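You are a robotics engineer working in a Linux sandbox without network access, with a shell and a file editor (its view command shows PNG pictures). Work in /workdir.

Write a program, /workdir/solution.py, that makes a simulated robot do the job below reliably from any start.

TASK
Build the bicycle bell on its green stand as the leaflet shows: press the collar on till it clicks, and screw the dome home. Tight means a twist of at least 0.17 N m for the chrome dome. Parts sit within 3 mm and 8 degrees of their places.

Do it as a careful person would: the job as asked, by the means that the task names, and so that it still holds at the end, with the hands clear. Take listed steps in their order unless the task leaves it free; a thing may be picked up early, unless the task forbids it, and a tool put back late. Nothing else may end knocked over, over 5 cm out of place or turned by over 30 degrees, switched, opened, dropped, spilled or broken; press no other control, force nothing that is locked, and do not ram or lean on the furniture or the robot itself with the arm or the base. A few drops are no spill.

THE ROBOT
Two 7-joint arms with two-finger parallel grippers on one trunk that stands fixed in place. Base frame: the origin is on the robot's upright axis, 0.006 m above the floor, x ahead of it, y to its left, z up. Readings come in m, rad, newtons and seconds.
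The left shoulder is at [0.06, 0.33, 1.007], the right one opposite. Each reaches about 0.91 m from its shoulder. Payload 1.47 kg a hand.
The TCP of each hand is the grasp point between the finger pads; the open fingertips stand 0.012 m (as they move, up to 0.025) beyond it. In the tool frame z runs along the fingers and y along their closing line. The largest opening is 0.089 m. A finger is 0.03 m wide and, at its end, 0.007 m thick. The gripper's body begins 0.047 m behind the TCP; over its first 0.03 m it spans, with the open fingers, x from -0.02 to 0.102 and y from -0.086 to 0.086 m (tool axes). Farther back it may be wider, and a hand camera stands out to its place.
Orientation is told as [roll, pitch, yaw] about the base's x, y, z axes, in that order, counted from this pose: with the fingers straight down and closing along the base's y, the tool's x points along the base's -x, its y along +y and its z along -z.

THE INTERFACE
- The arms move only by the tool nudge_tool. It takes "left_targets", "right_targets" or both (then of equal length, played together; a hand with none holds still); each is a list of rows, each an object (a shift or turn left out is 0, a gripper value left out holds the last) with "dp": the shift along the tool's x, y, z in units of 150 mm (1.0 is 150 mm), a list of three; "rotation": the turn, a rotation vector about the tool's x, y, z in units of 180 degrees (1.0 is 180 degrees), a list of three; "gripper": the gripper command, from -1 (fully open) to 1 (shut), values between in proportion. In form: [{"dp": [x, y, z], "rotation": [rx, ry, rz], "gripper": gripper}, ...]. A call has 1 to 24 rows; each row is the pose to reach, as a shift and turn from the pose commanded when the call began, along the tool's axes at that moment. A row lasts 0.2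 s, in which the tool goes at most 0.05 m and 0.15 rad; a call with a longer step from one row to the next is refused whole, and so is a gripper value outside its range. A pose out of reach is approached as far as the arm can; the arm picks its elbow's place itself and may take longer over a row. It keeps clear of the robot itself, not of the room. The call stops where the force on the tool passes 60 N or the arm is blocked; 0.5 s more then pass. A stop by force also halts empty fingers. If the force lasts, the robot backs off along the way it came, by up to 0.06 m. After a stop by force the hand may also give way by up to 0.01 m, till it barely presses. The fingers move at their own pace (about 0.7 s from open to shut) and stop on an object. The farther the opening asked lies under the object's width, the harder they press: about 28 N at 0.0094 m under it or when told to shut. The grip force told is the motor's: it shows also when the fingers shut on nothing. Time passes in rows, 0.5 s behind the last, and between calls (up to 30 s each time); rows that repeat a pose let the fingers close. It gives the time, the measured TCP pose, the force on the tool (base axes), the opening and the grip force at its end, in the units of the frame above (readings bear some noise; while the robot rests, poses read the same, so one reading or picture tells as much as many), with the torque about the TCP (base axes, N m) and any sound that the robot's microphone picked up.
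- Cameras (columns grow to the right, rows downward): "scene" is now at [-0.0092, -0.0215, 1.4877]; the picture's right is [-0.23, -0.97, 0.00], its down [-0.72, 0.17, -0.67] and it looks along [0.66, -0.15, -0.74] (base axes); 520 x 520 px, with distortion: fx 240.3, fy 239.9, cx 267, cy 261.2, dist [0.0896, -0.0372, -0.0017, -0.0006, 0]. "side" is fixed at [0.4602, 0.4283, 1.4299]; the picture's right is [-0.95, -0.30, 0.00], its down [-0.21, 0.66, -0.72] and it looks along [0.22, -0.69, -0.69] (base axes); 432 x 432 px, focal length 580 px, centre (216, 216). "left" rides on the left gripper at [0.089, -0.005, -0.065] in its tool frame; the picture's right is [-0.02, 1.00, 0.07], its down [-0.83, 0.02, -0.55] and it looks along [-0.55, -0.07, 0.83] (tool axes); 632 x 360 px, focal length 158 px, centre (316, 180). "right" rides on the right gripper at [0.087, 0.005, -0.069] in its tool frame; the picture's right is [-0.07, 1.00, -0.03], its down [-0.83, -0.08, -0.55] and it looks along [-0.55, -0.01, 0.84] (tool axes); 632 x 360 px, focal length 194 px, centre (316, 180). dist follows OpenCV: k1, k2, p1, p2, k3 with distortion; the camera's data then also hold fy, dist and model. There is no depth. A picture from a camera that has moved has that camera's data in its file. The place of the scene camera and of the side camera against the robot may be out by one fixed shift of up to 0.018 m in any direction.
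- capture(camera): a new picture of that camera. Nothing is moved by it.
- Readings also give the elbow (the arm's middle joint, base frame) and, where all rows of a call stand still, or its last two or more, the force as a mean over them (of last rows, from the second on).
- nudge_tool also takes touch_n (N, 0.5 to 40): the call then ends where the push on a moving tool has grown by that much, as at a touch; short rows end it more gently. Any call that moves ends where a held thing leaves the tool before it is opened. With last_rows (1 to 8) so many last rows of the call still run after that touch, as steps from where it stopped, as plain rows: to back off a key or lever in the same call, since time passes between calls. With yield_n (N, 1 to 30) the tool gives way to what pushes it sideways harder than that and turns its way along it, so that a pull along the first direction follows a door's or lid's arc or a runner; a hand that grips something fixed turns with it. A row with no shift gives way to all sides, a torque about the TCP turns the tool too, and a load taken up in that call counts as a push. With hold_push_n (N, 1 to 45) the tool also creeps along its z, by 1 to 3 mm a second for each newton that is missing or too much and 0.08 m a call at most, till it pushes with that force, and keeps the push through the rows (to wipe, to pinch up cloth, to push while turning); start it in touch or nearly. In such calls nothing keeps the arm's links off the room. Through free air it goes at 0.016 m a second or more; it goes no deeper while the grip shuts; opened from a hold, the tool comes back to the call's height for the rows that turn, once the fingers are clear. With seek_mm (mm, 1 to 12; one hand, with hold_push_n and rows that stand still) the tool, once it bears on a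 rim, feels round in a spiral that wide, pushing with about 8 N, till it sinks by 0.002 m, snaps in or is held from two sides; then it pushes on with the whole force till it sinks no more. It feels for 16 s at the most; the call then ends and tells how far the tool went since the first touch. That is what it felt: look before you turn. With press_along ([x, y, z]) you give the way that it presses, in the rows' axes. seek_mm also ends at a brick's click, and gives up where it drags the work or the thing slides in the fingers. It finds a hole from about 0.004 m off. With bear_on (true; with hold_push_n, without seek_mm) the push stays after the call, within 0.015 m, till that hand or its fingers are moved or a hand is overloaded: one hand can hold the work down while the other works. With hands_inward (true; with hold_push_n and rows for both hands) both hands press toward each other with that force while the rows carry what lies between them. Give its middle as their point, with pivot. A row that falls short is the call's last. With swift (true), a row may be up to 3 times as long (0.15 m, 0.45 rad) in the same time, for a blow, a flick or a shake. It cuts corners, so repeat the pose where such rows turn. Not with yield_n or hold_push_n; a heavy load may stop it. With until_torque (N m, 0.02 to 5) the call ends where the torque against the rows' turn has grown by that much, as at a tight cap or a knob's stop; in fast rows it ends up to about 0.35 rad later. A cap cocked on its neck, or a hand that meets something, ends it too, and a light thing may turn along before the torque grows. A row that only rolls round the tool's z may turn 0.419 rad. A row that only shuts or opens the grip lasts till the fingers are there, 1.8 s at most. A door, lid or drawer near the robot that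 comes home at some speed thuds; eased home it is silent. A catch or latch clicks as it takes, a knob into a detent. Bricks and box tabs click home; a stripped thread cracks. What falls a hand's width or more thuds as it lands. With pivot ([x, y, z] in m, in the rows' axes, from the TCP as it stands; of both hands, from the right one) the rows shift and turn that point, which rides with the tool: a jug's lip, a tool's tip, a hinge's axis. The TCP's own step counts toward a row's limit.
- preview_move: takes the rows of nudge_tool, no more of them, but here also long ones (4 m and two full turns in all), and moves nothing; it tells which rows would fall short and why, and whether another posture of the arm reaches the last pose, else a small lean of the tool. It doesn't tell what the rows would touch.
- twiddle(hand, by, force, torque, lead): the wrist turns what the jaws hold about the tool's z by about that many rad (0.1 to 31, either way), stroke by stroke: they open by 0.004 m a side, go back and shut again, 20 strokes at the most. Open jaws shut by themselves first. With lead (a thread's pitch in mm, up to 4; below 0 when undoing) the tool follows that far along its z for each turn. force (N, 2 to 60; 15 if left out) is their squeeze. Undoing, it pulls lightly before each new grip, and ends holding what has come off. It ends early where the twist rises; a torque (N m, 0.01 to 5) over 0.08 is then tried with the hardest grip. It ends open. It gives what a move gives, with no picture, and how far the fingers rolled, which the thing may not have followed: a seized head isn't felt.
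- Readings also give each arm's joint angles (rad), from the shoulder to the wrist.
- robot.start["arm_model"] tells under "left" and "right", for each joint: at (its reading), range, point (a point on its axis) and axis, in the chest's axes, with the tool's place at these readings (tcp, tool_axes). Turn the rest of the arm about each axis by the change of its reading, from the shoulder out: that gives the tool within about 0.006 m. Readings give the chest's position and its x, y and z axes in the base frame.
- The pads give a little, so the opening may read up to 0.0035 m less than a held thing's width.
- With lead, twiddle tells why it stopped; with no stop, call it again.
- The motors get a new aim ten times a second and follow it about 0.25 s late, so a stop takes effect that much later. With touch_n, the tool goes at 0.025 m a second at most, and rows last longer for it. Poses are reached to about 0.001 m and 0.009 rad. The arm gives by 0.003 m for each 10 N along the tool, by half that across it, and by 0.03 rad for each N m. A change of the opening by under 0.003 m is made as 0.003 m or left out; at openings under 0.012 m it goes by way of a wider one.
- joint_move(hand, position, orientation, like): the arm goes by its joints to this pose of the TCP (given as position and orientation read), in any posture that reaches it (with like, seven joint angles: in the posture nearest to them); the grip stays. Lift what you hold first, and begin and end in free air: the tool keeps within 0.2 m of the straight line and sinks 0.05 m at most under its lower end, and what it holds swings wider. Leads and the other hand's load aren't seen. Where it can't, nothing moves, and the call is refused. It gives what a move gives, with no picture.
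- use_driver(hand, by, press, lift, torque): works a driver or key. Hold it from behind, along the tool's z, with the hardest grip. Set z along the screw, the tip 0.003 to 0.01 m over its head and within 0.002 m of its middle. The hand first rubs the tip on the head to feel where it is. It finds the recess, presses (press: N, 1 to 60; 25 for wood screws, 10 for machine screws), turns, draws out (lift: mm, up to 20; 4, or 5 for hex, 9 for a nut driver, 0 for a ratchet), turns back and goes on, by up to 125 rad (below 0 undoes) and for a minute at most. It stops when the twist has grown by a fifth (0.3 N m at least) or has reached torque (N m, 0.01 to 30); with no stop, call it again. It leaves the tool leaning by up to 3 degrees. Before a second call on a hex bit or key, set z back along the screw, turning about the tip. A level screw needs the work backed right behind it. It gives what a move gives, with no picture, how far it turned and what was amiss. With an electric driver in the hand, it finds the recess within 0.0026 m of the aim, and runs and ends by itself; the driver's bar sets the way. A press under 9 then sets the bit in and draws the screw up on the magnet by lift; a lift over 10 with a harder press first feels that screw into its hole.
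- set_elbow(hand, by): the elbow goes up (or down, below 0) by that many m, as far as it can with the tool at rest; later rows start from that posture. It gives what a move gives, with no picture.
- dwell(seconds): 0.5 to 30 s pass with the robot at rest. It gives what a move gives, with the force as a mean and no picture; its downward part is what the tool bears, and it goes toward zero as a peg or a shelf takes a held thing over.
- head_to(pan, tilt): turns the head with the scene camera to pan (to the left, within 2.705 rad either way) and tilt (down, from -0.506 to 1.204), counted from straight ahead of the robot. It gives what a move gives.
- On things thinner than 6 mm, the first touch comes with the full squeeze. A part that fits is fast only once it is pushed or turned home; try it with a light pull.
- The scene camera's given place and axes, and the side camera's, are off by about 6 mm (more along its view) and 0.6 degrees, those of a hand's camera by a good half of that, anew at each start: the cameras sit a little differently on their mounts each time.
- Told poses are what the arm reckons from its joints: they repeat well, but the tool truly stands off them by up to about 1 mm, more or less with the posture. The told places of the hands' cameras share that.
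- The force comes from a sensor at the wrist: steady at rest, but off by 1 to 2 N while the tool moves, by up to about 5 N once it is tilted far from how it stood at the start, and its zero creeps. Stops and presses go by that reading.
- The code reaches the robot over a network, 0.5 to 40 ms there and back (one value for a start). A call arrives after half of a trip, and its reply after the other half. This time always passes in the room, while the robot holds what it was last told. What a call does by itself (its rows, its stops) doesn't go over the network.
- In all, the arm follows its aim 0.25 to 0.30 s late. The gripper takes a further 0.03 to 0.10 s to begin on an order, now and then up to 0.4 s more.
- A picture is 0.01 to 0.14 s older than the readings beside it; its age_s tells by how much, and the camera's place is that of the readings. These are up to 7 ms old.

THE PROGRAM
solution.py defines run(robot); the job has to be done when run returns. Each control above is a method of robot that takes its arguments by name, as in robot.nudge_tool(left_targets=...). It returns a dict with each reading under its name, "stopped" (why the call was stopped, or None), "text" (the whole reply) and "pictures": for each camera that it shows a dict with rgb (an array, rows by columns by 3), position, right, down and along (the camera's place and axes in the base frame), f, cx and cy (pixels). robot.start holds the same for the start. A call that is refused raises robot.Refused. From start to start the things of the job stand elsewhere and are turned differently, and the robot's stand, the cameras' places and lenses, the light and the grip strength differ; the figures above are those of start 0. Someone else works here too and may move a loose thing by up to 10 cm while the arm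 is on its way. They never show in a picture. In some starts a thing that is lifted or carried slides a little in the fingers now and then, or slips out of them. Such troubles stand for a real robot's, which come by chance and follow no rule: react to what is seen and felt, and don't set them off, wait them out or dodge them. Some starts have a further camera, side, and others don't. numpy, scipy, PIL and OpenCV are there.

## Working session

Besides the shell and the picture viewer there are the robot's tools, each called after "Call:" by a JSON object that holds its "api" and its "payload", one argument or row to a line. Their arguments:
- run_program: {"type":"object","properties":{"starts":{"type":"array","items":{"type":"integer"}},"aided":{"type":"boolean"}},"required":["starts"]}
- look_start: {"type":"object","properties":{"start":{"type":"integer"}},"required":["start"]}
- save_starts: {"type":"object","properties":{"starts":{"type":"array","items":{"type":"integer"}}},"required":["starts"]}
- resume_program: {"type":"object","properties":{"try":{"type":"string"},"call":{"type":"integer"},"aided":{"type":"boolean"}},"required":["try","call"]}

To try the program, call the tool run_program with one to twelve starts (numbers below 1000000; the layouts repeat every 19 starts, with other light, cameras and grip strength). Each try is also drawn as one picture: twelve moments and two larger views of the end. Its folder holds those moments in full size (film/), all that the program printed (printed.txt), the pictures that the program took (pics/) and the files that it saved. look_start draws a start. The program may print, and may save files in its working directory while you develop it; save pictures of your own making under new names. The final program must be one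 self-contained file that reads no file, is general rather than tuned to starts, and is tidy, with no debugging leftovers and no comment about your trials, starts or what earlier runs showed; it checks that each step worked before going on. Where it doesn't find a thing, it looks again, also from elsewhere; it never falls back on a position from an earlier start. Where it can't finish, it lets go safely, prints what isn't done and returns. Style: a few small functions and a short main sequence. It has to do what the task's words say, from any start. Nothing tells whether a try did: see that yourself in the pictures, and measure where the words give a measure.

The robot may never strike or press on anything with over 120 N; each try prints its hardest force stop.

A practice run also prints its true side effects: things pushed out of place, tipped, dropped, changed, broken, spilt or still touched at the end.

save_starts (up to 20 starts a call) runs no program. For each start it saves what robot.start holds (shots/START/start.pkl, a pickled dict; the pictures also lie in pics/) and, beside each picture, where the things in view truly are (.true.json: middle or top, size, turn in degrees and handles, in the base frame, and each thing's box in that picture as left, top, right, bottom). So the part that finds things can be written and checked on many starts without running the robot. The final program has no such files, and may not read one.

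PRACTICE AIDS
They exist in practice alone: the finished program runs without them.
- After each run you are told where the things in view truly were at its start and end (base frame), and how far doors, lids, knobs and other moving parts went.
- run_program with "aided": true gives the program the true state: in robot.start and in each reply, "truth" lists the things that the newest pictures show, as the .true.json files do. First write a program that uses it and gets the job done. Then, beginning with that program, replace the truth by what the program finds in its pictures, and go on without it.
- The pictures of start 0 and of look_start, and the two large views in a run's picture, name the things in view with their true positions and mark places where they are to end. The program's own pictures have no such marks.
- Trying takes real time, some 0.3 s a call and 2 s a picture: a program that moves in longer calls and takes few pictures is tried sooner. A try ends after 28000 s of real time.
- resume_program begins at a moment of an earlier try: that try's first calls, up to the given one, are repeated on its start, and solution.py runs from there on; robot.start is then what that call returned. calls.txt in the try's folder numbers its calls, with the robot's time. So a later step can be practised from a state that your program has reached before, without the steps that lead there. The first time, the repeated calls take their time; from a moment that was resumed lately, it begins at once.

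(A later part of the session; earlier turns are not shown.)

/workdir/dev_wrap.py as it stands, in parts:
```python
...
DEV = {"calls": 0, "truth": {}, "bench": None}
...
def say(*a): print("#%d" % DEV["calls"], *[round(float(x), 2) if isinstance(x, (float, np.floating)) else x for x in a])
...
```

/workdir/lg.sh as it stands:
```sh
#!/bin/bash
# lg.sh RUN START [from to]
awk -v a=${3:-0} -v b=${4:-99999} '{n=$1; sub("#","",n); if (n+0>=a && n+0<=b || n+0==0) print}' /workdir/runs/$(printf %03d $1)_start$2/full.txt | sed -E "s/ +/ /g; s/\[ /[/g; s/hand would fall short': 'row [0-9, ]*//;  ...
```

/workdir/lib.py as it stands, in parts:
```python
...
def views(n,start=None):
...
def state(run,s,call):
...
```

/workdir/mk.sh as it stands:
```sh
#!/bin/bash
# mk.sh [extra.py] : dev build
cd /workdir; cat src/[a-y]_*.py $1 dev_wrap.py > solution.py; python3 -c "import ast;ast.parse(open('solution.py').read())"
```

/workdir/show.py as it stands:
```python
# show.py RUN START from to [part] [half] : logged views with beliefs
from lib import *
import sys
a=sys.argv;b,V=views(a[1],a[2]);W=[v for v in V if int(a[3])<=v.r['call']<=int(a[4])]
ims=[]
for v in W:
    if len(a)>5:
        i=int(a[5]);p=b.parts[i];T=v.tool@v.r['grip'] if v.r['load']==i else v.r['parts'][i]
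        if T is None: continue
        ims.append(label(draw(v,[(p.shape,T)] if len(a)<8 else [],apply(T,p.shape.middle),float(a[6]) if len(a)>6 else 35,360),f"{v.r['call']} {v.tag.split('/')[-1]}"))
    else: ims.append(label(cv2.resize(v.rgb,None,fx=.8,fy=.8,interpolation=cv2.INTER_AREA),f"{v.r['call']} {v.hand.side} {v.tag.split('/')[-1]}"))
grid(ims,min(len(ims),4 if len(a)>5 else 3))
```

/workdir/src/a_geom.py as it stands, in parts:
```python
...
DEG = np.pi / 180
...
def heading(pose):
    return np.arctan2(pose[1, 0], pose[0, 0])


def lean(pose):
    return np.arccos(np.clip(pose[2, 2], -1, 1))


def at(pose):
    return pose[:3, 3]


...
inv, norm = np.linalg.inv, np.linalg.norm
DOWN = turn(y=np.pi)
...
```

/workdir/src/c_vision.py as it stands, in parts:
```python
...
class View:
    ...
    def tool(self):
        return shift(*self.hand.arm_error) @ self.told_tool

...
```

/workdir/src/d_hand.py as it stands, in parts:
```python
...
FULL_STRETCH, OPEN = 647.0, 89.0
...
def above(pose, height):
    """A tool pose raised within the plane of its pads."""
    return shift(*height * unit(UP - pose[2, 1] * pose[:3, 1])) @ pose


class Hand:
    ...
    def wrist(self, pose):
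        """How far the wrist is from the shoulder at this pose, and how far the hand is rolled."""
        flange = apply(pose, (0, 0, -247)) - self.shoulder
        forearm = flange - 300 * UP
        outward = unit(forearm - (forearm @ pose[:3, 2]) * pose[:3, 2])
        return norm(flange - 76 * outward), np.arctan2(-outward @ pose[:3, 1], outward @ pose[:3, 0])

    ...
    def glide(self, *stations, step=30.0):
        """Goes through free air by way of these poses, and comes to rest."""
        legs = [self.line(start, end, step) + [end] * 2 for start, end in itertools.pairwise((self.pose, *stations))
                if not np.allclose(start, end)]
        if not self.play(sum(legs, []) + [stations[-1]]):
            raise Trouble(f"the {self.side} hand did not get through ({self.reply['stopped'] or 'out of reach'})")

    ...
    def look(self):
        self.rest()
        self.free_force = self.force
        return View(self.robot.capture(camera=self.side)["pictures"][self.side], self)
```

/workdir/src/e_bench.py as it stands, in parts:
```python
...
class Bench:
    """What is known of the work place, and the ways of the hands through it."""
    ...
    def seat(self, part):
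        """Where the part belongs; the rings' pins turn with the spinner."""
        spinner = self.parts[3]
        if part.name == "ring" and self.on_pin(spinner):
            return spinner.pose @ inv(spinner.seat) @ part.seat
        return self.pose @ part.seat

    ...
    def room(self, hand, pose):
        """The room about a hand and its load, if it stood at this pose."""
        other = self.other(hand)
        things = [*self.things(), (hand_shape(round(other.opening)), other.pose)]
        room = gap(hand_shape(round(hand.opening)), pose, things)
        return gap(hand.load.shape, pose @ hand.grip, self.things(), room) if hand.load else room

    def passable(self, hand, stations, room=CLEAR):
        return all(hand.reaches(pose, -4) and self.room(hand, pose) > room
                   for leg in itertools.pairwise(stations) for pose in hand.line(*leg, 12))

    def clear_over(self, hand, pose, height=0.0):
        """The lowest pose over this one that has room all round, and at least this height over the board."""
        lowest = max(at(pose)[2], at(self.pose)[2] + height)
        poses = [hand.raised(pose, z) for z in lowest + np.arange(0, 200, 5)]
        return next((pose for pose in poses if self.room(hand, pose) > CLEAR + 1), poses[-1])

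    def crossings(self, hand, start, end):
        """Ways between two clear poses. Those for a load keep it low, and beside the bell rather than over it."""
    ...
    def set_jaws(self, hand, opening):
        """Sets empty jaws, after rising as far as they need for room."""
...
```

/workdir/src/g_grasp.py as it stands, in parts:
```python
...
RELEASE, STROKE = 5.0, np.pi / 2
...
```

```bash
cd /workdir && sed -n '100,112p;205,220p' runs/040_start78/calls.txt | cut -c1-200; cat > t35.py <<'E'
from lib import *
b,V=views(40,78)
print([(v.r['call'],v.r['side']) for v in V[-6:]])
b,V=state(40,78,98)
v=V[-1];h=b.hands[1];part=b.parts[0]
h.pose=v.tool.copy();h.opening=2.0
pick=above(h.pose,-30)
h.load=part;h.grip=inv(pick)@part.pose
print(at(h.pose),h.wrist(h.pose),h.wrist(pick),b.room(h,h.pose),lean(h.pose@DOWN)/DEG, v.r['joints'])
put=b.seat(part)@inv(h.grip)
goal=b.clear_over(h,above(put,part.entry+8))
print(at(goal),h.wrist(goal),b.room(h,goal))
for height in (55,70,85,105,130,160,200,260):
    s,e=(b.clear_over(h,p,height) for p in (h.pose,goal))
    print(height,at(s),h.wrist(s),b.passable(h,[h.pose,s],1),b.passable(h,[e,goal],1),[b.passable(h,c) for c in b.crossings(h,s,e)])
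E
python3 t35.py; cat src/g_grasp.py
```

```text
100 203.2 s nudge_tool
101 205.2 s nudge_tool
102 206.9 s nudge_tool
103 208.4 s nudge_tool
104 210.0 s nudge_tool
105 211.6 s nudge_tool
106 213.7 s nudge_tool
107 215.6 s dwell
108 217.7 s nudge_tool
109 218.7 s dwell
110 220.7 s nudge_tool
111 230.8 s dwell
112 232.9 s nudge_tool
205 872.3 s dwell
206 873.3 s dwell
207 883.0 s dwell
208 884.0 s dwell
209 893.5 s dwell
210 894.5 s dwell
211 904.0 s dwell
212 905.0 s dwell
213 914.5 s dwell
214 915.5 s dwell
215 925.3 s dwell
216 926.3 s dwell
[(77, 'right'), (80, 'right'), (84, 'left'), (87, 'left'), (90, 'left'), (98, 'right')]
[600.55  61.95 811.26] (np.float64(593.0466111355561), np.float64(1.4182341838368848)) (np.float64(591.2874338603059), np.float64(1.4183280492565946)) 10.63213536858246 0.0 [0.166, 1.014, 0.785, 1.208, -0.71, 1.185, 1.751]
[ 613.8  -166.89  887.49] (np.float64(516.6465356992146), np.float64(-0.19004957610620726)) 12.98659093179073
55 [ 600.55   61.95 1011.39] (np.float64(642.0266551273486), np.float64(1.4177138253603099)) False True [False, False, False, False]
70 [ 599.54   61.21 1026.39] (np.float64(646.9021063371575), np.float64(1.4176762247661912)) False True [False, False, False, False]
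85 [ 593.41   56.77 1041.39] (np.float64(646.3973052124385), np.float64(1.4176451259772171)) False True [False, False, False, False]
105 [ 584.82   50.55 1061.39] (np.float64(645.9417171752632), np.float64(1.417603065356987)) False True [False, False, False, False]
130 [ 573.43   42.29 1086.39] (np.float64(645.7926816206234), np.float64(1.4175492853132297)) False True [False, False, False, False]
160 [ 558.86   31.72 1116.39] (np.float64(646.358929101519), np.float64(1.4174824986017296)) False True [False, False, False, False]
200 [ 538.     16.59 1156.39] (np.float64(648.6440674203524), np.float64(1.4173884787823523)) False True [False, False, False, False]
260 [ 529.78   10.63 1171.39] (np.float64(650.0178719836116), np.float64(1.4173514179157294)) False True [True, False, True, False]


# ---------------------------------------------------------------- planning a grasp

RELEASE, STROKE = 5.0, np.pi / 2
TILTS, ANGLES = np.arange(-30, 61, 6) * DEG, np.arange(0, 360, 3) * DEG


@dataclasses.dataclass
class Plan:
    """The hand takes a part at the pick pose and lets it go at the put pose: on its seat, or else on the board."""
    hand: Hand
    pick: np.ndarray
    opening: float
    width: float
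    grip: np.ndarray
    put: np.ndarray
    fits: bool


def by_cost(choices):
    return sorted(choices, key=lambda choice: choice[0])


def refined(choices, refine):
    """Takes choices that come cheapest first, and yields in that order the dearer ones that refine makes of them."""
    waiting = []
    for choice in choices:
        while waiting and waiting[0][0] <= choice[0]:
            yield waiting.pop(0)
        waiting = by_cost([*waiting, *refine(*choice)])
    yield from waiting


def hand_room(things, pose, opening):
    """The room about a hand at this pose and on its way down to it."""
    room = 4.0
    for height in (0, 4, 10, 18, 28):
        if room > 0:
            room = gap(hand_shape(round(opening)), above(pose, height), things, room)
    return room


def pick_room(bench, hand, part, pose, width):
    """The room about a hand that takes the part at this pose, and the opening to come with."""
    cores = apply(pose, finger_cores(width))
    if (np.any(cores[:, 2] < bench.ground.under(cores))
            or not hand.reaches(pose, 4) or not hand.reaches(above(pose, 30), 2)
            or any(norm(at(miss)) < 4 and norm(turn_of(miss)) < 10 * DEG
                   for miss in (inv(pose) @ failed for failed in part.failed_picks))):
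        return 0, width
    room, choices = gap(hand_shape(round(width)), pose, bench.things(part), 4), [(0, width)]
    for opening in width + np.array([14, 9, 5]):
        if room > 0.3 and choices[-1][0] < 0.8 * room:
            choices.append((min(room, hand_room(bench.things(), pose, opening)), opening))
    return max(choices)


def tool_on(frame, width, offset, tilt):
    """The pose of a tool with its fingertips on a hold, set off along the pads and tilted camera side up."""
    return frame @ DOWN @ turn(y=tilt) @ shift(offset, 0, 2 - fingertip(width))


def fitting_grips(bench, part):
    """The ways to hold the part on its seat, the best first: (cost, hand, width, grip, the tool's pose)."""
    things, seat = bench.things(part), bench.seat(part)
    strokes = [about(at(seat), turn(z=-share * STROKE)) for share in ((0, 0.5, 1) if part.name == "dome" else (0,))]

    def tried(cost, frame, width, offset, tilt):
        for hand, twin, flip in itertools.product(bench.hands, part.twins[:max(1, part.symmetry // 2)], (0, np.pi)):
            grip = inv(tool_on(frame @ turn(z=flip), width, offset, tilt * DEG))
            sweep = strokes @ seat @ twin @ inv(grip)
            if hand.reaches(above(sweep[0], part.entry + 8), 2) and all(hand.reaches(pose, 3) for pose in sweep):
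                room = min(hand_room(things, above(pose, part.slack), opening)
                           for pose in sweep for opening in (width, width + RELEASE))
                if room > 0.3:
                    yield cost + 1 / room - 0.25, hand, width, grip, sweep[0]

    holds = enumerate(part.holds[:2 if part.name == "spinner" else 1])
    return refined(by_cost((2 * rank + 0.02 * offset ** 2 + 0.4 * abs(tilt), *hold, offset, tilt)
                           for rank, hold in holds for offset in (0, -5, 5, 9) for tilt in range(-12, 25, 6)), tried)


def fit_to_take(bench, part, pose, margin=0):
    """Tells whether the part is upright enough. The dome's lean is hard to see, so it has to be clear of edges."""
    if part.name != "dome":
        return min(map(lean, pose @ part.twins)) < 50 * DEG
    under, around = (bench.ground.under(at(pose) + circle(bench.size * radius + margin, 0)) for radius in (22, 38))
    return lean(pose) < 5 * DEG and around.max() < under.min() + 1


def direct_plans(bench, part):
    """The plans that take the part straight to its seat, the best first."""
    def tried(cost, hand, width, grip, put):
        for pick in part.pose @ part.twins @ inv(grip):
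            if lean(pick @ DOWN) < 45 * DEG:
                room, opening = pick_room(bench, hand, part, pick, width)
                if room > 0.4:
                    roll = abs(hand.wrist(pick)[1] - hand.wrist(put)[1])
                    yield (cost + 2 / room - 0.5 + 0.2 * roll + 3 * lean(pick @ DOWN) ** 2,
                           Plan(hand, pick, opening, width, grip, put, True))

    others = [other for other in bench.parts if other is not part]
    due = all(other.fitted for other in others[:bench.parts.index(part)]) and not any(map(bench.astray, others))
    if due and fit_to_take(bench, part, part.pose):
        for _, plan in refined(fitting_grips(bench, part), tried):
            yield plan


def spot_room(bench, part, point):
    """How far a place is from anything that rises over it."""
    ring = np.vstack([point + circle(radius, 4) for radius in range(2, 37, 3)])
    taken = [shape.distances(apply(inv(pose), ring)) < 3 for shape, pose in bench.things(part)]
    return norm(ring - point, axis=1)[np.any([bench.ground.under(ring) > ring[:, 2], *taken], axis=0)].min(initial=36)


def stretch_to(hands, point):
    """How far the nearest of these arms stretches to get at a place from above."""
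    return min(hand.wrist(shift(*point + 50 * UP) @ DOWN)[0] for hand in hands)


def free_spots(bench, part, hands):
    """Places on the board that these hands reach from above; first come the roomy ones, far from its edges."""
    choices = []
    for x, y in itertools.product(range(-190, 191, 20), (-84, -72, -55, -35, -15, 0, 15)):
        point = apply(bench.board_pose, (bench.size * x, bench.size * y, 0))
        if stretch_to(hands, point) < FULL_STRETCH - 25 and (room := spot_room(bench, part, point)) > 14:
            choices.append((0.4 * max(0, -50 - y, abs(x) - 160) + 0.04 * norm(point - part.middle()) - room, point))
    return [point for _, point in by_cost(choices)]


def can_stand_up(bench, part, pose):
    """Tells whether a hand could lean in along the bore of a tipped part, as it must to stand it up."""
    tool = (shift(*apply(pose, part.shape.middle) + 15 * UP) @ turn(z=np.arctan2(pose[1, 2], pose[0, 2]))
            @ tool_on(np.eye(4), 40, 12, TILTS[-1]))
    swerves = [about(at(pose), turn(z=angle * DEG)) @ tool for angle in (-12, 0, 12)]
    return (any(all(hand.reaches(tool, 15) for tool in swerves) for hand in bench.hands)
            and all(gap(hand_shape(70), shift(z=-8) @ tool, bench.things(part)) > 1 for tool in swerves))


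def can_fit(bench, part, pose, grips):
    """Tells whether one of these grips, if any is known, could take the part once it has settled upright."""
    pose = shift(*at(pose)[:2], bench.ground.under(at(pose))) @ turn(z=heading(pose))
    picks = ((hand, pick, width) for _, hand, width, grip, _ in grips
             for pick in pose @ part.twins[:part.symmetry] @ inv(grip))
    return fit_to_take(bench, part, pose, 5) and (not grips or any(
        pick_room(bench, hand, part, pick, width)[0] > 0.5 and hand.reaches(pick, 12) for hand, pick, width in picks))


def resting_places(bench, part):
    """The free spots for the part, and the best grips for fitting it from there."""
    grips = list(itertools.islice(fitting_grips(bench, part), 8))
    return free_spots(bench, part, {grip[1] for grip in grips} or bench.hands), grips


def resting_puts(bench, hand, part, grip, width, tilt, spots, grips):
    """The poses at which a tool with this tilt can set the part down on one of the spots, fit to be taken again."""
    things, tool = bench.things(part), DOWN @ turn(y=tilt)
    body = hand_shape(round(width)).sparse
    lowest = min(apply(tool @ grip, part.shape.sparse)[:, 2].min(), apply(tool, body)[:, 2].min() - 1)
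    tool = shift(*-apply(tool @ grip, part.shape.middle)[:2], -lowest) @ tool
    poses = [(rank, shift(*spot) @ turn(z=heading(bench.board_pose) + yaw * DEG) @ tool)
             for rank, spot in enumerate(spots) for yaw in range(0, 360, 15)]
    for _, pose in by_cost((rank + 4 * abs(hand.wrist(pose)[1]), pose) for rank, pose in poses
                           if hand.reaches(pose, 6) and hand.reaches(above(pose, 40), 2)):
        rest = pose @ grip
        if (np.ptp(bench.ground.under(apply(rest, part.shape.sparse))) < 1
                and gap(part.shape, rest, things[:1] + things[2:]) > 8
                and gap(hand_shape(round(width + 30)), above(pose, 6), things) > 5
                and hand_room(things, pose, width + RELEASE + 3) > 0.4
                and (can_fit(bench, part, rest, grips) if lean(rest) < 65 * DEG else can_stand_up(bench, part, rest))):
            yield pose


def level_holds(part):
    """The holds that lie about level: (frame, width, slope, the part's pose once narrow jaws have squared it)."""
    for (frame, width), twin, flip in itertools.product(part.holds, part.twins, (0, np.pi)):
        hold = part.pose @ twin @ frame @ turn(z=flip)
        slope = np.arcsin(hold[2, 1].clip(-1, 1))
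        level = shift(*at(hold)) @ turn(z=np.arctan2(-hold[0, 1], hold[1, 1]))
        if abs(slope) > 38 * DEG or flip and part.symmetry == ROUND and frame[2, 2] > 0.5:
            continue
        if width < 20:
            yield level, width, slope, level @ turn(x=-slope) @ inv(level) @ part.pose @ twin
        else:
            yield level @ turn(x=slope), width, slope, part.pose @ twin


def depths(points):
    """How far the lowest of the points is under the origin, after each of the turns about y."""
    return (np.outer(np.sin(ANGLES), points[:, 0]) - np.outer(np.cos(ANGLES), points[:, 2])).max(1)


def settling_costs(part, pose):
    """For each of the turns about y, how badly the part would lie once it is let go; least if it ends upright."""
    heights = depths(apply(pose, part.shape.sparse) - apply(pose, part.flesh.mean(0)))
    starts = rests = np.arange(len(ANGLES))
    for _ in range(40):
        rests = rests + np.argmin([heights.take(rests + step, mode="wrap") for step in (-1, 0, 1)], axis=0) - 1
    leans = np.array([lean(turn(y=angle) @ pose) for angle in ANGLES]).take(rests, mode="wrap")
    return maximum_filter((20 + 15 * leans) * (leans > 27 * DEG), 7, mode="wrap") + ((rests - starts) / 6) ** 2


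def interim_grips(part):
    """The ways to take the part and turn it, the best first: (pick pose, width, grip, the tilt for letting go)."""
    tilts, offsets, ends = np.meshgrid(TILTS, np.arange(-15, 16, 3), TILTS)
    steps, choices = ((ends - tilts) / ANGLES[1]).round().astype(int), []
    for frame, width, slope, pose in level_holds(part):
        local = inv(frame) @ pose
        fall = 3 + 15 * abs(np.sin(ends)) - offsets * np.sin(ends) - depths(apply(local, part.shape.sparse))[steps]
        costs = (settling_costs(part, local)[steps] + (fall.clip(0) / 5) ** 2 + 4 * tilts ** 2 + 2 * ends ** 2
                 + abs(offsets / 8) ** 3 + 6 * abs(slope))
        choices += [(costs[n].min(), frame, width, offsets[n][0], tilts[n][0], pose, TILTS[costs[n].argmin()])
                    for n in np.ndindex(costs.shape[:2])]
    for _, frame, width, offset, tilt, pose, end in by_cost(choices):
        pick = tool_on(frame, width, offset, tilt)
        yield pick, width, inv(pick) @ pose, end


def interim_plans(bench, part, least):
    """Plans with at least this room that set the part down where it is easier to take, the best first."""
    places = resting_places(bench, part)
    hands = sorted(bench.hands, key=lambda hand: norm(hand.shoulder - part.middle()))
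    for pick, width, grip, tilt in interim_grips(part):
        for hand in hands:
            room, opening = pick_room(bench, hand, part, pick, width)
            if room > least and gap(hand_shape(round(width + 2)), np.eye(4), [(part.shape, grip)]) > 0.3:
                for put in itertools.islice(resting_puts(bench, hand, part, grip, width, tilt, *places), 3):
                    yield Plan(hand, pick, opening, width, grip, put, False)


def choose_plan(bench, part):
    """The best plan that the arm can carry out, or None."""
    plans = itertools.chain(itertools.islice(direct_plans(bench, part), 8),
                            interim_plans(bench, part, 0.8), interim_plans(bench, part, 0.1))
    for plan in itertools.islice(plans, 60):
        hand, height = plan.hand, at(bench.pose)[2] + 130
        bench.park(but=hand)
        if hand.can_follow(hand.raised(plan.pick, height), plan.pick, hand.raised(plan.pick, height),
                           hand.raised(plan.put, height), plan.put):
            say('plan', part.name, hand.side, 'FIT' if plan.fits else 'interim', 'w', plan.width, plan.opening, 'tilt', np.arcsin([plan.pick[2, 0], plan.put[2, 0]]).round(3) // DEG, 'ends', round(lean(plan.put @ plan.grip) / DEG), 'at', at(inv(bench.pose) @ plan.put @ plan.grip).round(), 'yaw', round(heading(inv(bench.pose) @ plan.put) / DEG), 'grip', at(plan.grip).round(), 'room', pick_room(bench, hand, part, plan.pick, plan.width)[0])  #dev
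            return plan
    return None


def choose_meeting(bench, giver, back):
    """The poses at which both hands, facing each other over the board with jaws crosswise, hold the giver's load."""
    taker, choices = bench.other(giver), []
    toward = turn(y=np.pi / 2 if giver.side == "left" else -np.pi / 2)
    for x, roll, cross in itertools.product((-110, 0), range(0, 360, 30), (-90, 90)):
        meeting = bench.pose @ shift(x, -20, 190) @ toward @ turn(z=roll * DEG)
        give = meeting @ inv(giver.grip)
        take = meeting @ turn(z=heading(inv(giver.grip)) + cross * DEG) @ tool_on(*giver.load.holds[0], 0, 0)
        choices.append((max(abs(giver.wrist(give)[1]), abs(taker.wrist(take)[1])) + x / 100, give, take))
    for _, give, take in by_cost(choices):
        routes = bench.route(giver, give), bench.route(taker, take @ back)
        if all(routes) and giver.can_follow(*routes[0], give @ back) and taker.can_follow(*routes[1], take):
            say('meeting', at(inv(bench.pose) @ give), giver.wrist(give), taker.wrist(take), give[:3, 0], take[:3, 0])  #dev
            return give, take
    raise Trouble("the hands cannot meet")


def push_ways(bench, part):
    """The level shifts along which the part can slide, first those that end where it is easiest to take."""
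    bottom, choices = apply(part.pose, part.shape.sparse)[:, 2].min(), []
    for direction in circle(1, 0)[1:] @ bench.pose[:3, :3].T:
        for length in range(4, 70, 4):
            if gap(part.shape, shift(*length * direction + UP) @ part.pose, bench.things(part)) < -0.5:
                break
            end = np.append(part.middle()[:2], bottom) + length * direction
            brink = max(0, abs(apply(inv(bench.board_pose), end)[1]) - 70)
            strain = max(0, stretch_to(bench.hands, end) - FULL_STRETCH + 25)
            if length % 12 == 8 and brink < 55:
                cost = 0.05 * length + 0.3 * (brink + strain) - spot_room(bench, part, end)
                choices.append((cost, length * direction))
    return [way for _, way in by_cost(choices)]


def push_starts(part, way):
    """The poses from which shut fingers meet the part squarely, if they go this way; the most upright first."""
    frame = shift(*part.middle()) @ turn(z=np.arctan2(way[1], way[0]))
    skin = apply(inv(frame) @ part.pose, part.shape.sparse)
    heights = {skin[:, 2].min() + 1.2, max(skin[:, 2].min() + 1.2, skin[:, 2].max() - 7)}
    for roll, pitch, face in sorted(box(range(-72, 73, 18), range(-30, 31, 15), range(0, 360, 90)) * DEG,
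                                    key=lambda angles: norm(angles[:2])):
        slant = turn(y=pitch) @ turn(x=roll)
        corners = apply(turn(z=face) @ DOWN, box((-15, 15), (-7, 7), (fingertip(0),)))
        edge = apply(slant, corners[corners[:, 0] > 0])
        lowest = edge[edge[:, 2] < edge[:, 2].min() + 0.1].mean(0)
        for height, aside in itertools.product(sorted(heights), (0, -5, 5, -10, 10)):
            back = np.min(skin[:, 0] - (skin[:, 2] - height).clip(0) * np.tan(pitch)) - 3
            pose = shift(*(back, aside, height) - lowest) @ slant @ turn(z=face) @ DOWN
            *contacts, behind = apply(inv(pose), [(0, -1, height + 2), (0, 1, height + 2), (-900, 0, height + 2)])
            if jaw_shape(0).hides(np.array(contacts), behind).all():
                yield frame @ pose


def choose_push(bench, part):
    """A hand, and the start and the end of a stroke with which it pushes the part out of a tight place."""
    def free(*poses):
        return all(gap(hand_shape(0), pose, bench.things(part), 1) > 0.6 for pose in poses)

    for way in push_ways(bench, part)[:40]:
        for start, hand in itertools.product(push_starts(part, way), bench.hands):
            end = shift(*way + 3 * unit(way)) @ start
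            stations = [start @ shift(z=-60), start, end, end @ shift(z=-60)]
            if (all(hand.reaches(pose, 4) for pose in stations) and free(start, end)
                    and all(free(*hand.line(*leg, 6)) for leg in itertools.pairwise(stations))):
                return hand, start, end
    for other in bench.parts:
        other.lost, other.failed_picks = not other.fitted, []
    raise Trouble(f"the {part.name} cannot be taken where it lies")
```

```bash
cd /workdir && grep -n "def gap" -A22 src/*.py | cut -d- -f3- ; grep -n "def hand_shape" -A22 src/*.py| cut -d- -f3-; W=170 ./lg.sh 40 82 | grep -v "hover\|search\|lifted\|in hand" | head -120
```

```text
src/a_geom.py:153:def gap(shape, pose, things, enough=15.0):
    """How much room a shape has among things (pairs of shape and pose)."""
    room = enough
    for other, place in things:
        relative = inv(pose) @ place
        if shape.distances(apply(relative, [other.middle]))[0] - other.radius < room:
            room = min(room, shape.distances(apply(relative, other.sparse)).min(),
                       other.distances(apply(inv(relative), shape.sparse)).min())
    return room
src/b_kit.py:150:def hand_shape(opening):
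    extras = [box((-62, -30), (-30, 30), (-150, -72)), box((66, 114), (-32, 32), (-100, -44))]
    return Shape(jaw_solids(opening) + extras, step=9)


def pad_shape(opening):
    """The far and lower edges of the pads' faces, which the hand's own camera sees against the room."""
    tip = fingertip(opening)
    lines = [np.array([(-14.7, y, tip - 30), (-14.7, y, tip - 3)]) for y in (-opening / 2 - 0.15, opening / 2 + 0.15)]
    lines += [np.array([(-12, line[0, 1], tip), (12, line[0, 1], tip)]) for line in lines]
    return Shape([], [line * (-1, 1, -1) for line in lines], [box((0, 1), (0, 1), (300, 301))])
#62 kit 0.62 0.69 [679.34 29.69 743.81] [-0.56 -0.85 1.08] 0.94 14 [2.55 -2.95 -3.88 0.48 0.2 -0.06 -0.04 -0.03 -0.21 -3.46 2.92 -0.92 -0.17 0.02 0.17 0.04 0.03 0.17]
#81 stand 0.52 1 [-0.07 0.08] 0.23
#81 edge -278.0 [-0.31 -0.05 -0. ] -0.16
#92 confirm lever 0.65 [46.4 -94.9 3.6] lean 90 | true d [-1.2 1.4 -0.9] tilt 90
#93 plan lever right interim w 2.01 7.01 tilt [11. 59.] ends 42 at [144. -8. 5.] yaw 75 grip [-19. 30. 24.] room 0.93
#103 closed 3.2 2.01 [0.5 0.9 2.7]
#110 set down 0.39 [-0.2 -0.1 2.6]
#123 confirm lever 0.78 [142.8 -11.7 -0. ] lean 0 | true d [1.4 2.7 0.4] tilt 0
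#124 plan lever right FIT w 2.01 16.01 tilt [-0. 0.] ends 0 at [-2. -17. 59.] yaw 126 grip [0. 30. 31.] room 4
#134 closed 2.5 2.01 [0.1 0.2 0.3]
#140 stand 0.63 1 [0.4 -0.16] -0.19
#140 held [-2.5 -16.7 70.8] lean 1 | true d [-2.2 1.7 -0.4] tilt 1
#145 lowered [-0.14 0.08 0.86] [-0.6 -0.5 3.4]
#158 stand 0.67 1 [-0.61 -0.3 ] -0.13
#158 review lever [0.59 0.54 0.5 0.16] [-0.29 0.06 -0.63] 0.29 [-1.6 -17.6 58.5] lean 1 | true d [-1.3 1.8 1. ] tilt 0
#169 confirm spring 0.58 [-80.2 33.2 5.6] lean 0 | true d [0.8 0.1 0.8] tilt 0
#170 plan spring left FIT w 10.66 24.66 tilt [-0. 0.] ends 0 at [-2. -17. 61.] yaw 88 grip [5. 0. 27.] room 1.98
#181 closed 10.8 10.66 [0.2 -0.1 0.2]
#187 stand 0.55 1 [-0.56 -0.24] 0.38
#187 held [-1.5 -18.1 73.9] lean 0 | true d [0.7 -0.2 0.5] tilt 0
#191 lowered [0.37 -0.03 1.8 ] [0.1 -0.1 0.3]
#205 stand 0.56 1 [0.11 -0.12] -0.33
#205 review spring [0.44 0.38 0.21 0.13] [0.06 -0.03 -0.2 ] -0.57 [-1.1 -17.7 60.8] lean 1 | true d [0.2 0. 0.6] tilt 0
#205 lever 0.14 0.53 True
#215 confirm cog 0.46 [-80.2 -38. 4.7] lean 0 | true d [0.9 0.2 0.7] tilt 0
#216 plan cog left FIT w 16.83 30.83 tilt [-0. 0.] ends 0 at [13. 0. 59.] yaw -168 grip [5. 0. 28.] room 4
#227 closed 17.3 16.83 [0.1 -0.1 0.6]
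#233 stand 0.5 1 [-0.02 -0.47] 0.17
#233 held [13.8 -0.4 73.4] lean 1 | true d [0. -0.6 1. ] tilt 0
#237 lowered [-0.15 0.69 2.49] [2.3 0.2 0.6]
#251 stand 0.58 1 [0.08 0.26] -0.18
#251 review cog [0.35 0.31 0.21 0.14] [0.12 -0.04 0.29] -0.13 [13.7 -0.6 59.4] lean 1 | true d [0.3 0.4 0. ] tilt 0
#251 lever -0.12 0.46 True
#262 confirm spinner 0.62 [-31.4 80.4 -0. ] lean 0 | true d [0.2 0.3 0.4] tilt 0
#263 plan spinner left interim w 43.39 57.39 tilt [24. 17.] ends 6 at [-123. -15. 0.] yaw 60 grip [-17. -0. 32.] room 2.67
#273 closed 41.8 43.39 [0.5 0. 0.4]
#279 set down -0.79 [0.5 0.2 0.5]
#292 confirm spinner 0.6 [-121.5 -14.3 -0. ] lean 0 | true d [0.7 0.4 0.4] tilt 0
#293 plan spinner left FIT w 11.22 25.22 tilt [0. 0.] ends 0 at [-0. -0. 59.] yaw -180 grip [0. 0. 34.] room 4
#304 closed 11.2 11.22 [0.3 0.2 0.8]
#310 stand 0.49 1 [0.06 -0.16] 0.18
#310 held [1.1 -0.5 90.2] lean 1 | true d [0. 0.2 0.1] tilt 0
#318 lowered [0.32 -0.3 -0.46] [0.4 0.5 1.5]
#330 stand 0.56 1 [-1.37 -0.24] -0.78
#330 review spinner [0.47 0.43 0.22 0.17 0.14 0.11 0.08 0.05 0.04 0.03] [0.38 0.29 -0.54] -0.49 [1.1 -1.7 58.6] lean 1 | true d [0.3 0.4 0.8] tilt 0
#330 lever -0.14 0.47 True
#341 confirm ring 0.59 [128.4 -42.8 7.7] lean 0 | true d [0.8 -0.2 0.6] tilt 0
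#342 plan ring right FIT w 12.53 26.53 tilt [-0. 0.] ends 1 at [-16. 0. 72.] yaw 0 grip [-9. -0. 25.] room 1.91
#353 closed 13.0 12.53 [-0.4 -0.2 0.3]
#359 stand 0.62 1 [0.14 0.23] -0.08
#359 held [-15.2 -1.9 82. ] lean 1 | true d [0.4 -0.4 1.3] tilt 1
#363 lowered [0.24 -0.25 -0.72] [-0.7 0.2 1.8]
#375 stand 0.67 1 [0.08 -0.01] 0.11
#375 review ring [0.46 0.39 0.21] [0.44 0.13 -0.62] 0.3 [-14.7 -1.2 71.4] lean 1 | true d [0.6 -0. 0.9] tilt 3
#375 lever 0.05 0.53 True
#375 spinner -0.82 0.5 True
#386 confirm ring 0.56 [80.8 -43. 7.7] lean 0 | true d [1.4 -0.3 0.6] tilt 0
#387 plan ring right FIT w 12.53 26.53 tilt [-0. 0.] ends 1 at [16. -0. 72.] yaw -1 grip [0. 0. 25.] room 2.13
#398 closed 13.0 12.53 [-0.6 -0.1 0.5]
#404 stand 0.66 1 [-0.04 0.51] -0.13
#404 held [16.8 -2.3 83.3] lean 1 | true d [0.1 -0.2 0.9] tilt 1
#408 lowered [-0.68 0.26 -0.79] [-0.3 -0.1 0.4]
#420 stand 0.67 1 [0.02 -0.19] 0.1
#420 review ring [0.45 0.4 0.24] [-0.75 -0.33 -0.64] 0.28 [16.2 -2.4 71.6] lean 1 | true d [0.3 0.3 0.7] tilt 0
#420 lever -0.11 0.55 True
#420 spinner -0.56 0.46 True
#420 ring 0.0 0.42 True
#429 confirm collar 0.74 [91.8 15.1 -0. ] lean 0 | true d [0.3 -0.5 0.6] tilt 0
#430 plan collar right FIT w 11.22 25.22 tilt [-0. 0.] ends 0 at [-0. -0. 73.] yaw 120 grip [5. 0. 27.] room 2.91
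#441 closed 11.2 11.22 [-0.4 -0.2 0.2]
#447 stand 0.67 1 [-0.34 0.09] 0.1
#447 held [0.5 -1.4 89.8] lean 1 | true d [0.1 -0.2 0.9] tilt 0
#451 lowered [0.05 -0.31 3.92] [0. -0.5 0.3]
#464 stand 0.69 1 [0.23 0.03] -0.17
#464 review collar [0.51 0.48 0.24 0.22 0.12] [-0.1 0.17 1.24] 0.18 [0.5 -1.5 73.9] lean 0 | true d [0.2 -0.3 0.7] tilt 0
#464 lever 0.03 0.49 True
#464 spinner 1.1 0.38 True
#464 ring -0.0 0.36 True
#464 ring -0.0 0.35 True
 #472 nudge_tool row 8: touch c {} 
 #473 nudge_tool row 6: touch c {} 
#473 touch 2.07 7.6 0.0
 #481 nudge_tool row 10: the arm was blocked (hand on something outside); the comman {'heard': 'snap'} 
#481 pressed 40 False [-0.87 1.17 0.97]
#494 stand 0.56 1 [0.06 -0.18] 0.07
#494 review collar [0.3 0.29 0.19 0.13 0.09] [0.09 -0.14 0.65] 0.95 [0.9 -1.8 73.3] lean 1 | true d [0.4 0.2 -0.7] tilt 0
#494 lever -0.16 0.47 True
#494 spinner 1.41 0.37 True
#494 ring -0.0 0.32 True
#494 ring -0.0 0.33 True
#505 confirm dome 0.69 [174.1 68.6 -0. ] lean 0 | true d [0.7 -0.3 0.7] tilt 0
#506 plan dome right interim w 55.17 69.17 tilt [-12. -12.] ends 0 at [139. 3. 0.] yaw 31 grip [4. -0. 25.] room 1.27
#516 closed 54.7 55.17 [-0.5 -0.4 0.7]
#522 set down -0.01 [-0.3 -0.7 1.5]
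#534 confirm dome 0.58 [140.2 -0.1 -0. ] lean 0 | true d [0.5 0.2 0.7] tilt 0
#535 plan dome right FIT w 55.17 69.17 tilt [-0. -0.] ends 0 at [-0. -0. 66.] yaw 98 grip [5. 0. 23.] room 1.5
#545 closed 54.0 55.17 [-0.4 -0.6 0.4]
#551 stand 0.65 1 [-0.75 0.21] 0.11
#551 held [1.3 -1.1 89.7] lean 0 | true d [-0.4 0.4 -0. ] tilt 1
 #557 nudge_tool row 3: touch {} 
 #558 nudge_tool row 9: touch {} 
#558 touched [0.2 0.75 1.41] [-0.7 -0.5 0.8]
#559 lowered [0.5 0.95 1.51] [-1. -0.5 3.3]
#572 stand 0.6 1 [-3. 1.6] -0.77
#572 review dome [0.23 0.22 0.2 0.16 0.13 0.11 0.1 ] [-0.65 0.79 0.24] 0.22 [-2.4 -5.3 66. ] lean 1 | true d [62.5 12.8 -65.3] tilt 180
#572 lever -6.88 0.55 False
#572 spinner 2.42 0.37 True
#572 ring -0.0 0.43 True
#572 ring -0.0 0.05 False
Trouble: the dome is not on its pin
#588 stand 0.52 1 [0.07 -0.11] -0.0
#588 review ring [0.04 0.05 0.04] [0.34 -0.16 3.18] -0.15 [15.1 -4.3 75.4] lean 1 | true d [13.4 10.6 -16.2] tilt 0
#588 spinner 1.95 0.29 True
#588 ring 0.0 0.33 True
#600 stand 0.52 1 [-0.26 -0.14] -0.19
#600 spinner 2.79 0.34 True
#600 ring -0.0 0.4 True
#611 confirm ring 0.55 [7.5 11. 59.1] lean 0 | true d [0.4 -0.4 0.2] tilt 0
#612 plan collar left interim w 11.22 25.22 tilt [6. 6.] ends 0 at [-120. -12. -0.] yaw 62 grip [-1. 0. 27.] room 0.98
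#623 closed 11.2 11.22 [-0.3 0.5 0.8]
```

```bash
cd /workdir && sed -n '550,573p' runs/040_start82/calls.txt | cut -c1-200; W=260 ./lg.sh 40 82 552 572 | head; cat rs.sh; python3 show.py 40 82 551 572 dome 70; W=150 ./lg.sh 36 44 | grep -A45 "plan dome.*FIT" | grep -v "twist\|closed"
```

```text
550 1070.3 s dwell
551 1070.3 s capture
552 1072.0 s nudge_tool
553 1073.4 s nudge_tool
554 1075.2 s nudge_tool
555 1077.3 s nudge_tool
556 1079.3 s nudge_tool
557 1080.4 s nudge_tool
558 1082.9 s nudge_tool
559 1086.7 s nudge_tool
560 1088.2 s nudge_tool
561 1090.4 s nudge_tool
562 1092.2 s nudge_tool
563 1093.8 s nudge_tool
564 1094.8 s dwell
565 1094.8 s capture
566 1099.3 s nudge_tool
567 1100.3 s dwell
568 1100.3 s capture
569 1105.9 s nudge_tool
570 1107.8 s nudge_tool
571 1108.8 s dwell
572 1108.8 s capture
573 1111.0 s dwell
 #557 nudge_tool row 3: touch {} 
 #558 nudge_tool row 9: touch {} 
#558 touched [0.2 0.75 1.41] [-0.7 -0.5 0.8]
#559 lowered [0.5 0.95 1.51] [-1. -0.5 3.3]
#572 stand 0.6 1 [-3. 1.6] -0.77
#572 review dome [0.23 0.22 0.2 0.16 0.13 0.11 0.1 ] [-0.65 0.79 0.24] 0.22 [-2.4 -5.3 66. ] lean 1 | true d [62.5 12.8 -65.3] tilt 180
#572 lever -6.88 0.55 False
#572 spinner 2.42 0.37 True
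#572 ring -0.0 0.43 True
#572 ring -0.0 0.05 False
#!/bin/bash
# rs.sh RUN START CALL ["python line"] : dev build that resumes the build at that call
cd /workdir; python3 st.py $1 $2 $3 > /tmp/x.py; cat >> /tmp/x.py <<F

def run(robot):
    bench = restore(robot)
    ${4:-pass}
    any(attempt(clear_hands, bench) for _ in range(3))
    build(bench)
    any(attempt(clear_hands, bench) for _ in range(3))
    missing = [part.name for part in bench.parts if not part.fitted]
    print("Not done: " + ", ".join(missing) if missing else "The bell is built.")
F
./mk.sh /tmp/x.py
#617 plan dome left FIT w 55.36 69.36 tilt [-4. 0.] ends 0 at [0. -0. 66.] yaw 98 grip [5. 0. 22.] room 1.01
#621 hover 0.54 True [0.04 -0.13 -0. ]
#628 lifted 55.1 [-0.3 0.1 -0.5]
#633 stand 0.62 1 [-1.27 -1.01] -0.03
#633 in hand [0.6 0.28 0.48 0.47 0.18 0.1 ] [-0.45 0.07 -0.56]
#633 held [0.3 -0.6 88.8] lean 2 | true d [-0.6 -0. 0.4] tilt 3
 #639 nudge_tool row 6: touch c {} 
 #640 nudge_tool row 5: touch c {} 
#640 touched [-0.08 0.04 2.77] [0.4 0.9 0.2]
#641 lowered [0.22 0.14 2.77] [-1. 1.6 4.5]
#654 stand 0.58 1 [0.19 -0.21] 0.25
#654 review dome [0.63 0.61 0.55 0.38 0.15 0.15 0.12] [0.05 0.32 2.52] 0.35 [0.3 -0.4 68.5] lean 1 | true d [-0.2 -0.1 0.8] tilt 0
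#654 lever -1.53 0.42 True
#662 stroke -0.46 [-0.2 2.6 2.3] 40.0 -90.02
#667 stroke 0.24 [0.6 0.3 3.5] 40.0 -89.74
#672 stroke -0.06 [0. 0.5 3.3] 30.0 -90.25
#677 stroke 0.54 [0.8 0.9 4.1] 40.0 -90.14
#682 stroke 0.04 [0.9 0.1 3. ] 30.0 -89.62
#687 stroke 0.04 [2.3 0.8 3.8] 40.0 -90.25
#692 stroke -0.06 [3.7 0.2 2.9] 40.0 -89.97
#697 stroke 0.34 [3.6 -0.4 3. ] 40.0 -90.02
#702 stroke -0.36 [1.5 0.1 3.3] 40.0 -89.85
#707 stroke 0.44 [-1.2 1.2 3.7] 40.0 -90.25
#712 stroke 0.64 [3.9 0.1 3.7] 50.0 -90.02
 #717 nudge_tool row 13: the torque grew by the amount asked; the commanded pose is {} 
#717 stroke 1.64 [2.1 -0.5 1. ] -70.0 -80.11
#721 bearing [(21, (-32, -15, 62, -80)), (21, (0, -15, 62, 80)), (21, (-32, 0, 62, 80)), (21, (-32, 15, 62, 80))]
 #728 nudge_tool row 8: touch {} 
#729 bears [0.66 1.22 0.39] [-9.8 -4.8 14.8] 0.0 [0.85 -0.18 0.74]Traceback (most recent call last):
  File "/workdir/show.py", line 8, in <module>
    i=int(a[5]);p=b.parts[i];T=v.tool@v.r['grip'] if v.r['load']==i else v.r['parts'][i]
ValueError: invalid literal for int() with base 10: 'dome'
```

View /workdir/v/a.png

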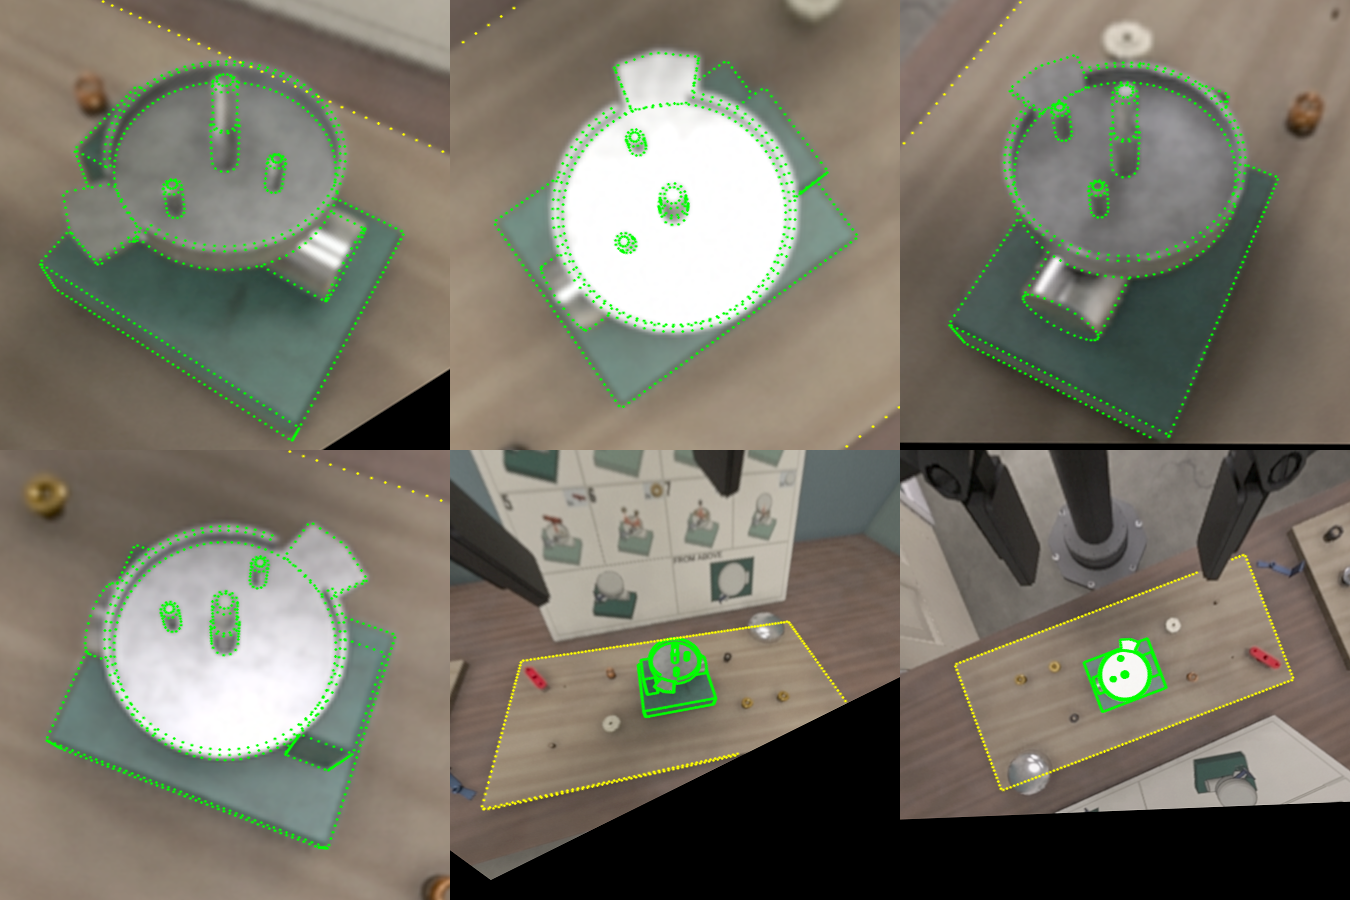

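```bash
cd /workdir && python3 show.py 40 82 551 572 7 80; python3 - <<'E'
from lib import *
b,V=views(40,82)
for v in V:
    if 545<v.r['call']<573: 
        T=inv(v.r['stand'])@v.tool
        print(v.r['call'],at(T),lean(T@DOWN)/DEG,heading(T)/DEG,v.r['joints'],v.hand.wrist(v.tool))
E
grep -n "def dome" -A32 src/b_kit.py | cut -d- -f2-
```

```text
551 [  0.44  -4.99 112.37] 0.0 97.90770677545497 [0.375, 1.1, 0.415, 0.712, -0.379, 1.379, 0.283] (np.float64(640.6553876275449), np.float64(0.15969799850764152))
565 [ 11.14 -43.11 117.08] 0.0 107.09404758865469 [0.251, 0.86, 0.464, 1.155, -0.374, 1.204, 0.18] (np.float64(602.4182359542606), np.float64(-0.002909000732745595))
568 [-41.83  -7.45 118.84] 12.054814114551224 1.9456026250559806 [0.496, 0.841, 0.147, 1.176, -0.15, 0.927, 1.976] (np.float64(599.9624730051437), np.float64(1.904906245068637))
572 [ 40.38  13.82 117.54] 12.043485583475228 -148.0500284594867 [0.021, 0.96, 0.752, 1.183, -0.691, 1.019, -1.583] (np.float64(596.3092852799999), np.float64(-1.9101164311389827))
```

View /workdir/v/a.png

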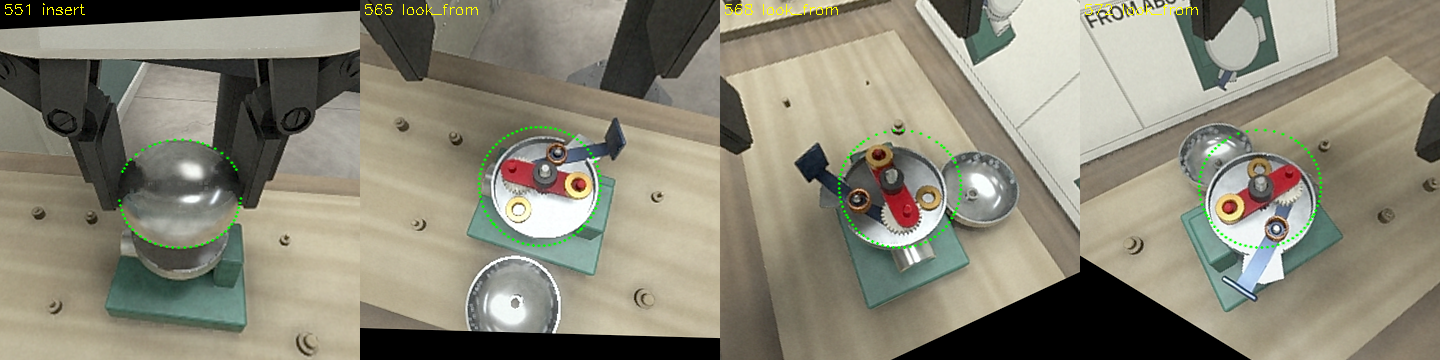

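```bash
cd /workdir && cat > /tmp/probe.py <<'E'

def run(robot):
    bench = Bench(robot); hand = bench.hands[1]
    def tell(tag):
        hand.look(); T = {t["name"]: t for t in DEV["last"]["truth"]}
        say("Error", tag, at(hand.pose), hand.opening, hand.force, [(np.round(np.array(T[n]["centre"]) * 1000, 1), T[n]["tilt"]) for n in ("chrome dome",) if n in T])
    tell("start")
    hand.set_jaws(hand.opening + RELEASE); tell("open")
    hand.glide(above(hand.pose, 25), step=6); tell("up")
    hand.set_jaws(OPEN); tell("wide")
E
./mk.sh /tmp/probe.py; grep -n -i "dome" src/b_kit.py
```

```text
19:         "dome": ((-0.08, 0.0, 0.01), (0.35, 0.05, 0.045))}
71:        self.shape = Shape(solids, [circle(*bore)] if bore else [], size=size, step=3 if name == "dome" else 1.2)
79:        self.pose, self.lost, self.fitted, self.loose = np.eye(4), True, False, name in ("collar", "dome")
117:        Part("dome", size, [lathe((29.5, 0), *crown, sides=36)], None, [((0, 0, z), across, 59) for z in (3.8, 6.3)],
```

Call:
{"api": "resume_program", "payload": {
  "try": "040_start82",
  "call": 559,
  "aided": true
}}

```text
start 82: the program crashed; ended at 1087 s after 0 calls; force stops 0; side effects: bell dome is still touched; picture: runs/041_start82/film.png
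truly, at the start (base frame, m): thumb lever middle [0.597, -0.025, 0.745], turned -30.0 degrees; lever spring middle [0.693, 0.116, 0.754], turned -168.0 degrees; cog middle [0.624, 0.099, 0.754], turned -112.0 degrees; spinner middle [0.75, 0.079, 0.754], turned -101.0 degrees; striker ring middle [0.658, -0.059, 0.754], turned 115.0 degrees; chrome dome middle [0.788, -0.123, 0.755], turned 61.0 degrees; black lock nut middle [0.537, 0.322, 0.754], turned -77.0 degrees; lock washer middle [0.515, 0.375, 0.755], turned -77.0 degrees; hub cone middle [0.598, 0.336, 0.755], turned -77.0 degrees; bell base middle [0.678, 0.029, 0.786], turned -76.0 degrees; snap ring middle [0.571, 0.408, 0.755], turned -77.0 degrees; bicycle bell board middle [0.675, 0.028, 0.744], turned -76.0 degrees; driver middle [0.667, 0.362, 0.756], turned -77.0 degrees; hub sprocket middle [0.533, 0.495, 0.754], turned -77.0 degrees; ball cage middle [0.652, 0.444, 0.756], turned -77.0 degrees
truly, at the end (base frame, m): thumb lever middle [0.653, 0.035, 0.813], turned -85.0 degrees; lever spring middle [0.658, 0.028, 0.809], turned 173.0 degrees; cog middle [0.677, 0.018, 0.808], turned -134.0 degrees; spinner middle [0.675, 0.031, 0.813], turned -85.0 degrees; chrome dome middle [0.679, 0.031, 0.825], turned 168.0 degrees; bell base middle [0.673, 0.03, 0.786], turned -78.0 degrees; bicycle bell board middle [0.675, 0.028, 0.744], turned -76.0 degrees; leaflet middle [0.884, 0.117, 0.866], turned -78.0 degrees; black lock nut middle [0.537, 0.322, 0.754], turned -77.0 degrees; lock washer middle [0.515, 0.375, 0.755], turned -77.0 degrees; hub cone middle [0.598, 0.336, 0.755], turned -77.0 degrees; snap ring middle [0.571, 0.408, 0.755], turned -77.0 degrees; driver middle [0.667, 0.362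, 0.756], turned -77.0 degrees; hub sprocket middle [0.533, 0.495, 0.754], turned -77.0 degrees; ball cage middle [0.652, 0.444, 0.756], turned -77.0 degrees; ball ring middle [0.629, 0.529, 0.751], turned -77.0 degrees
KeyError: 'left'
Traceback (most recent call last):
  File "solution.py", line 1924, in run
    pickle.dump(dict(views=LOG, start=dict(b.robot.start), truth=DEV["truth"], errors=[(h.mount_error, h.arm_error) for h in b.hands], stand=b.pose, board=b.board_pose, size=b.size), open("log.pkl", "wb"))
                                                                                                                             ^^^^^^^
AttributeError: 'Bench' object has no attribute 'hands'
```

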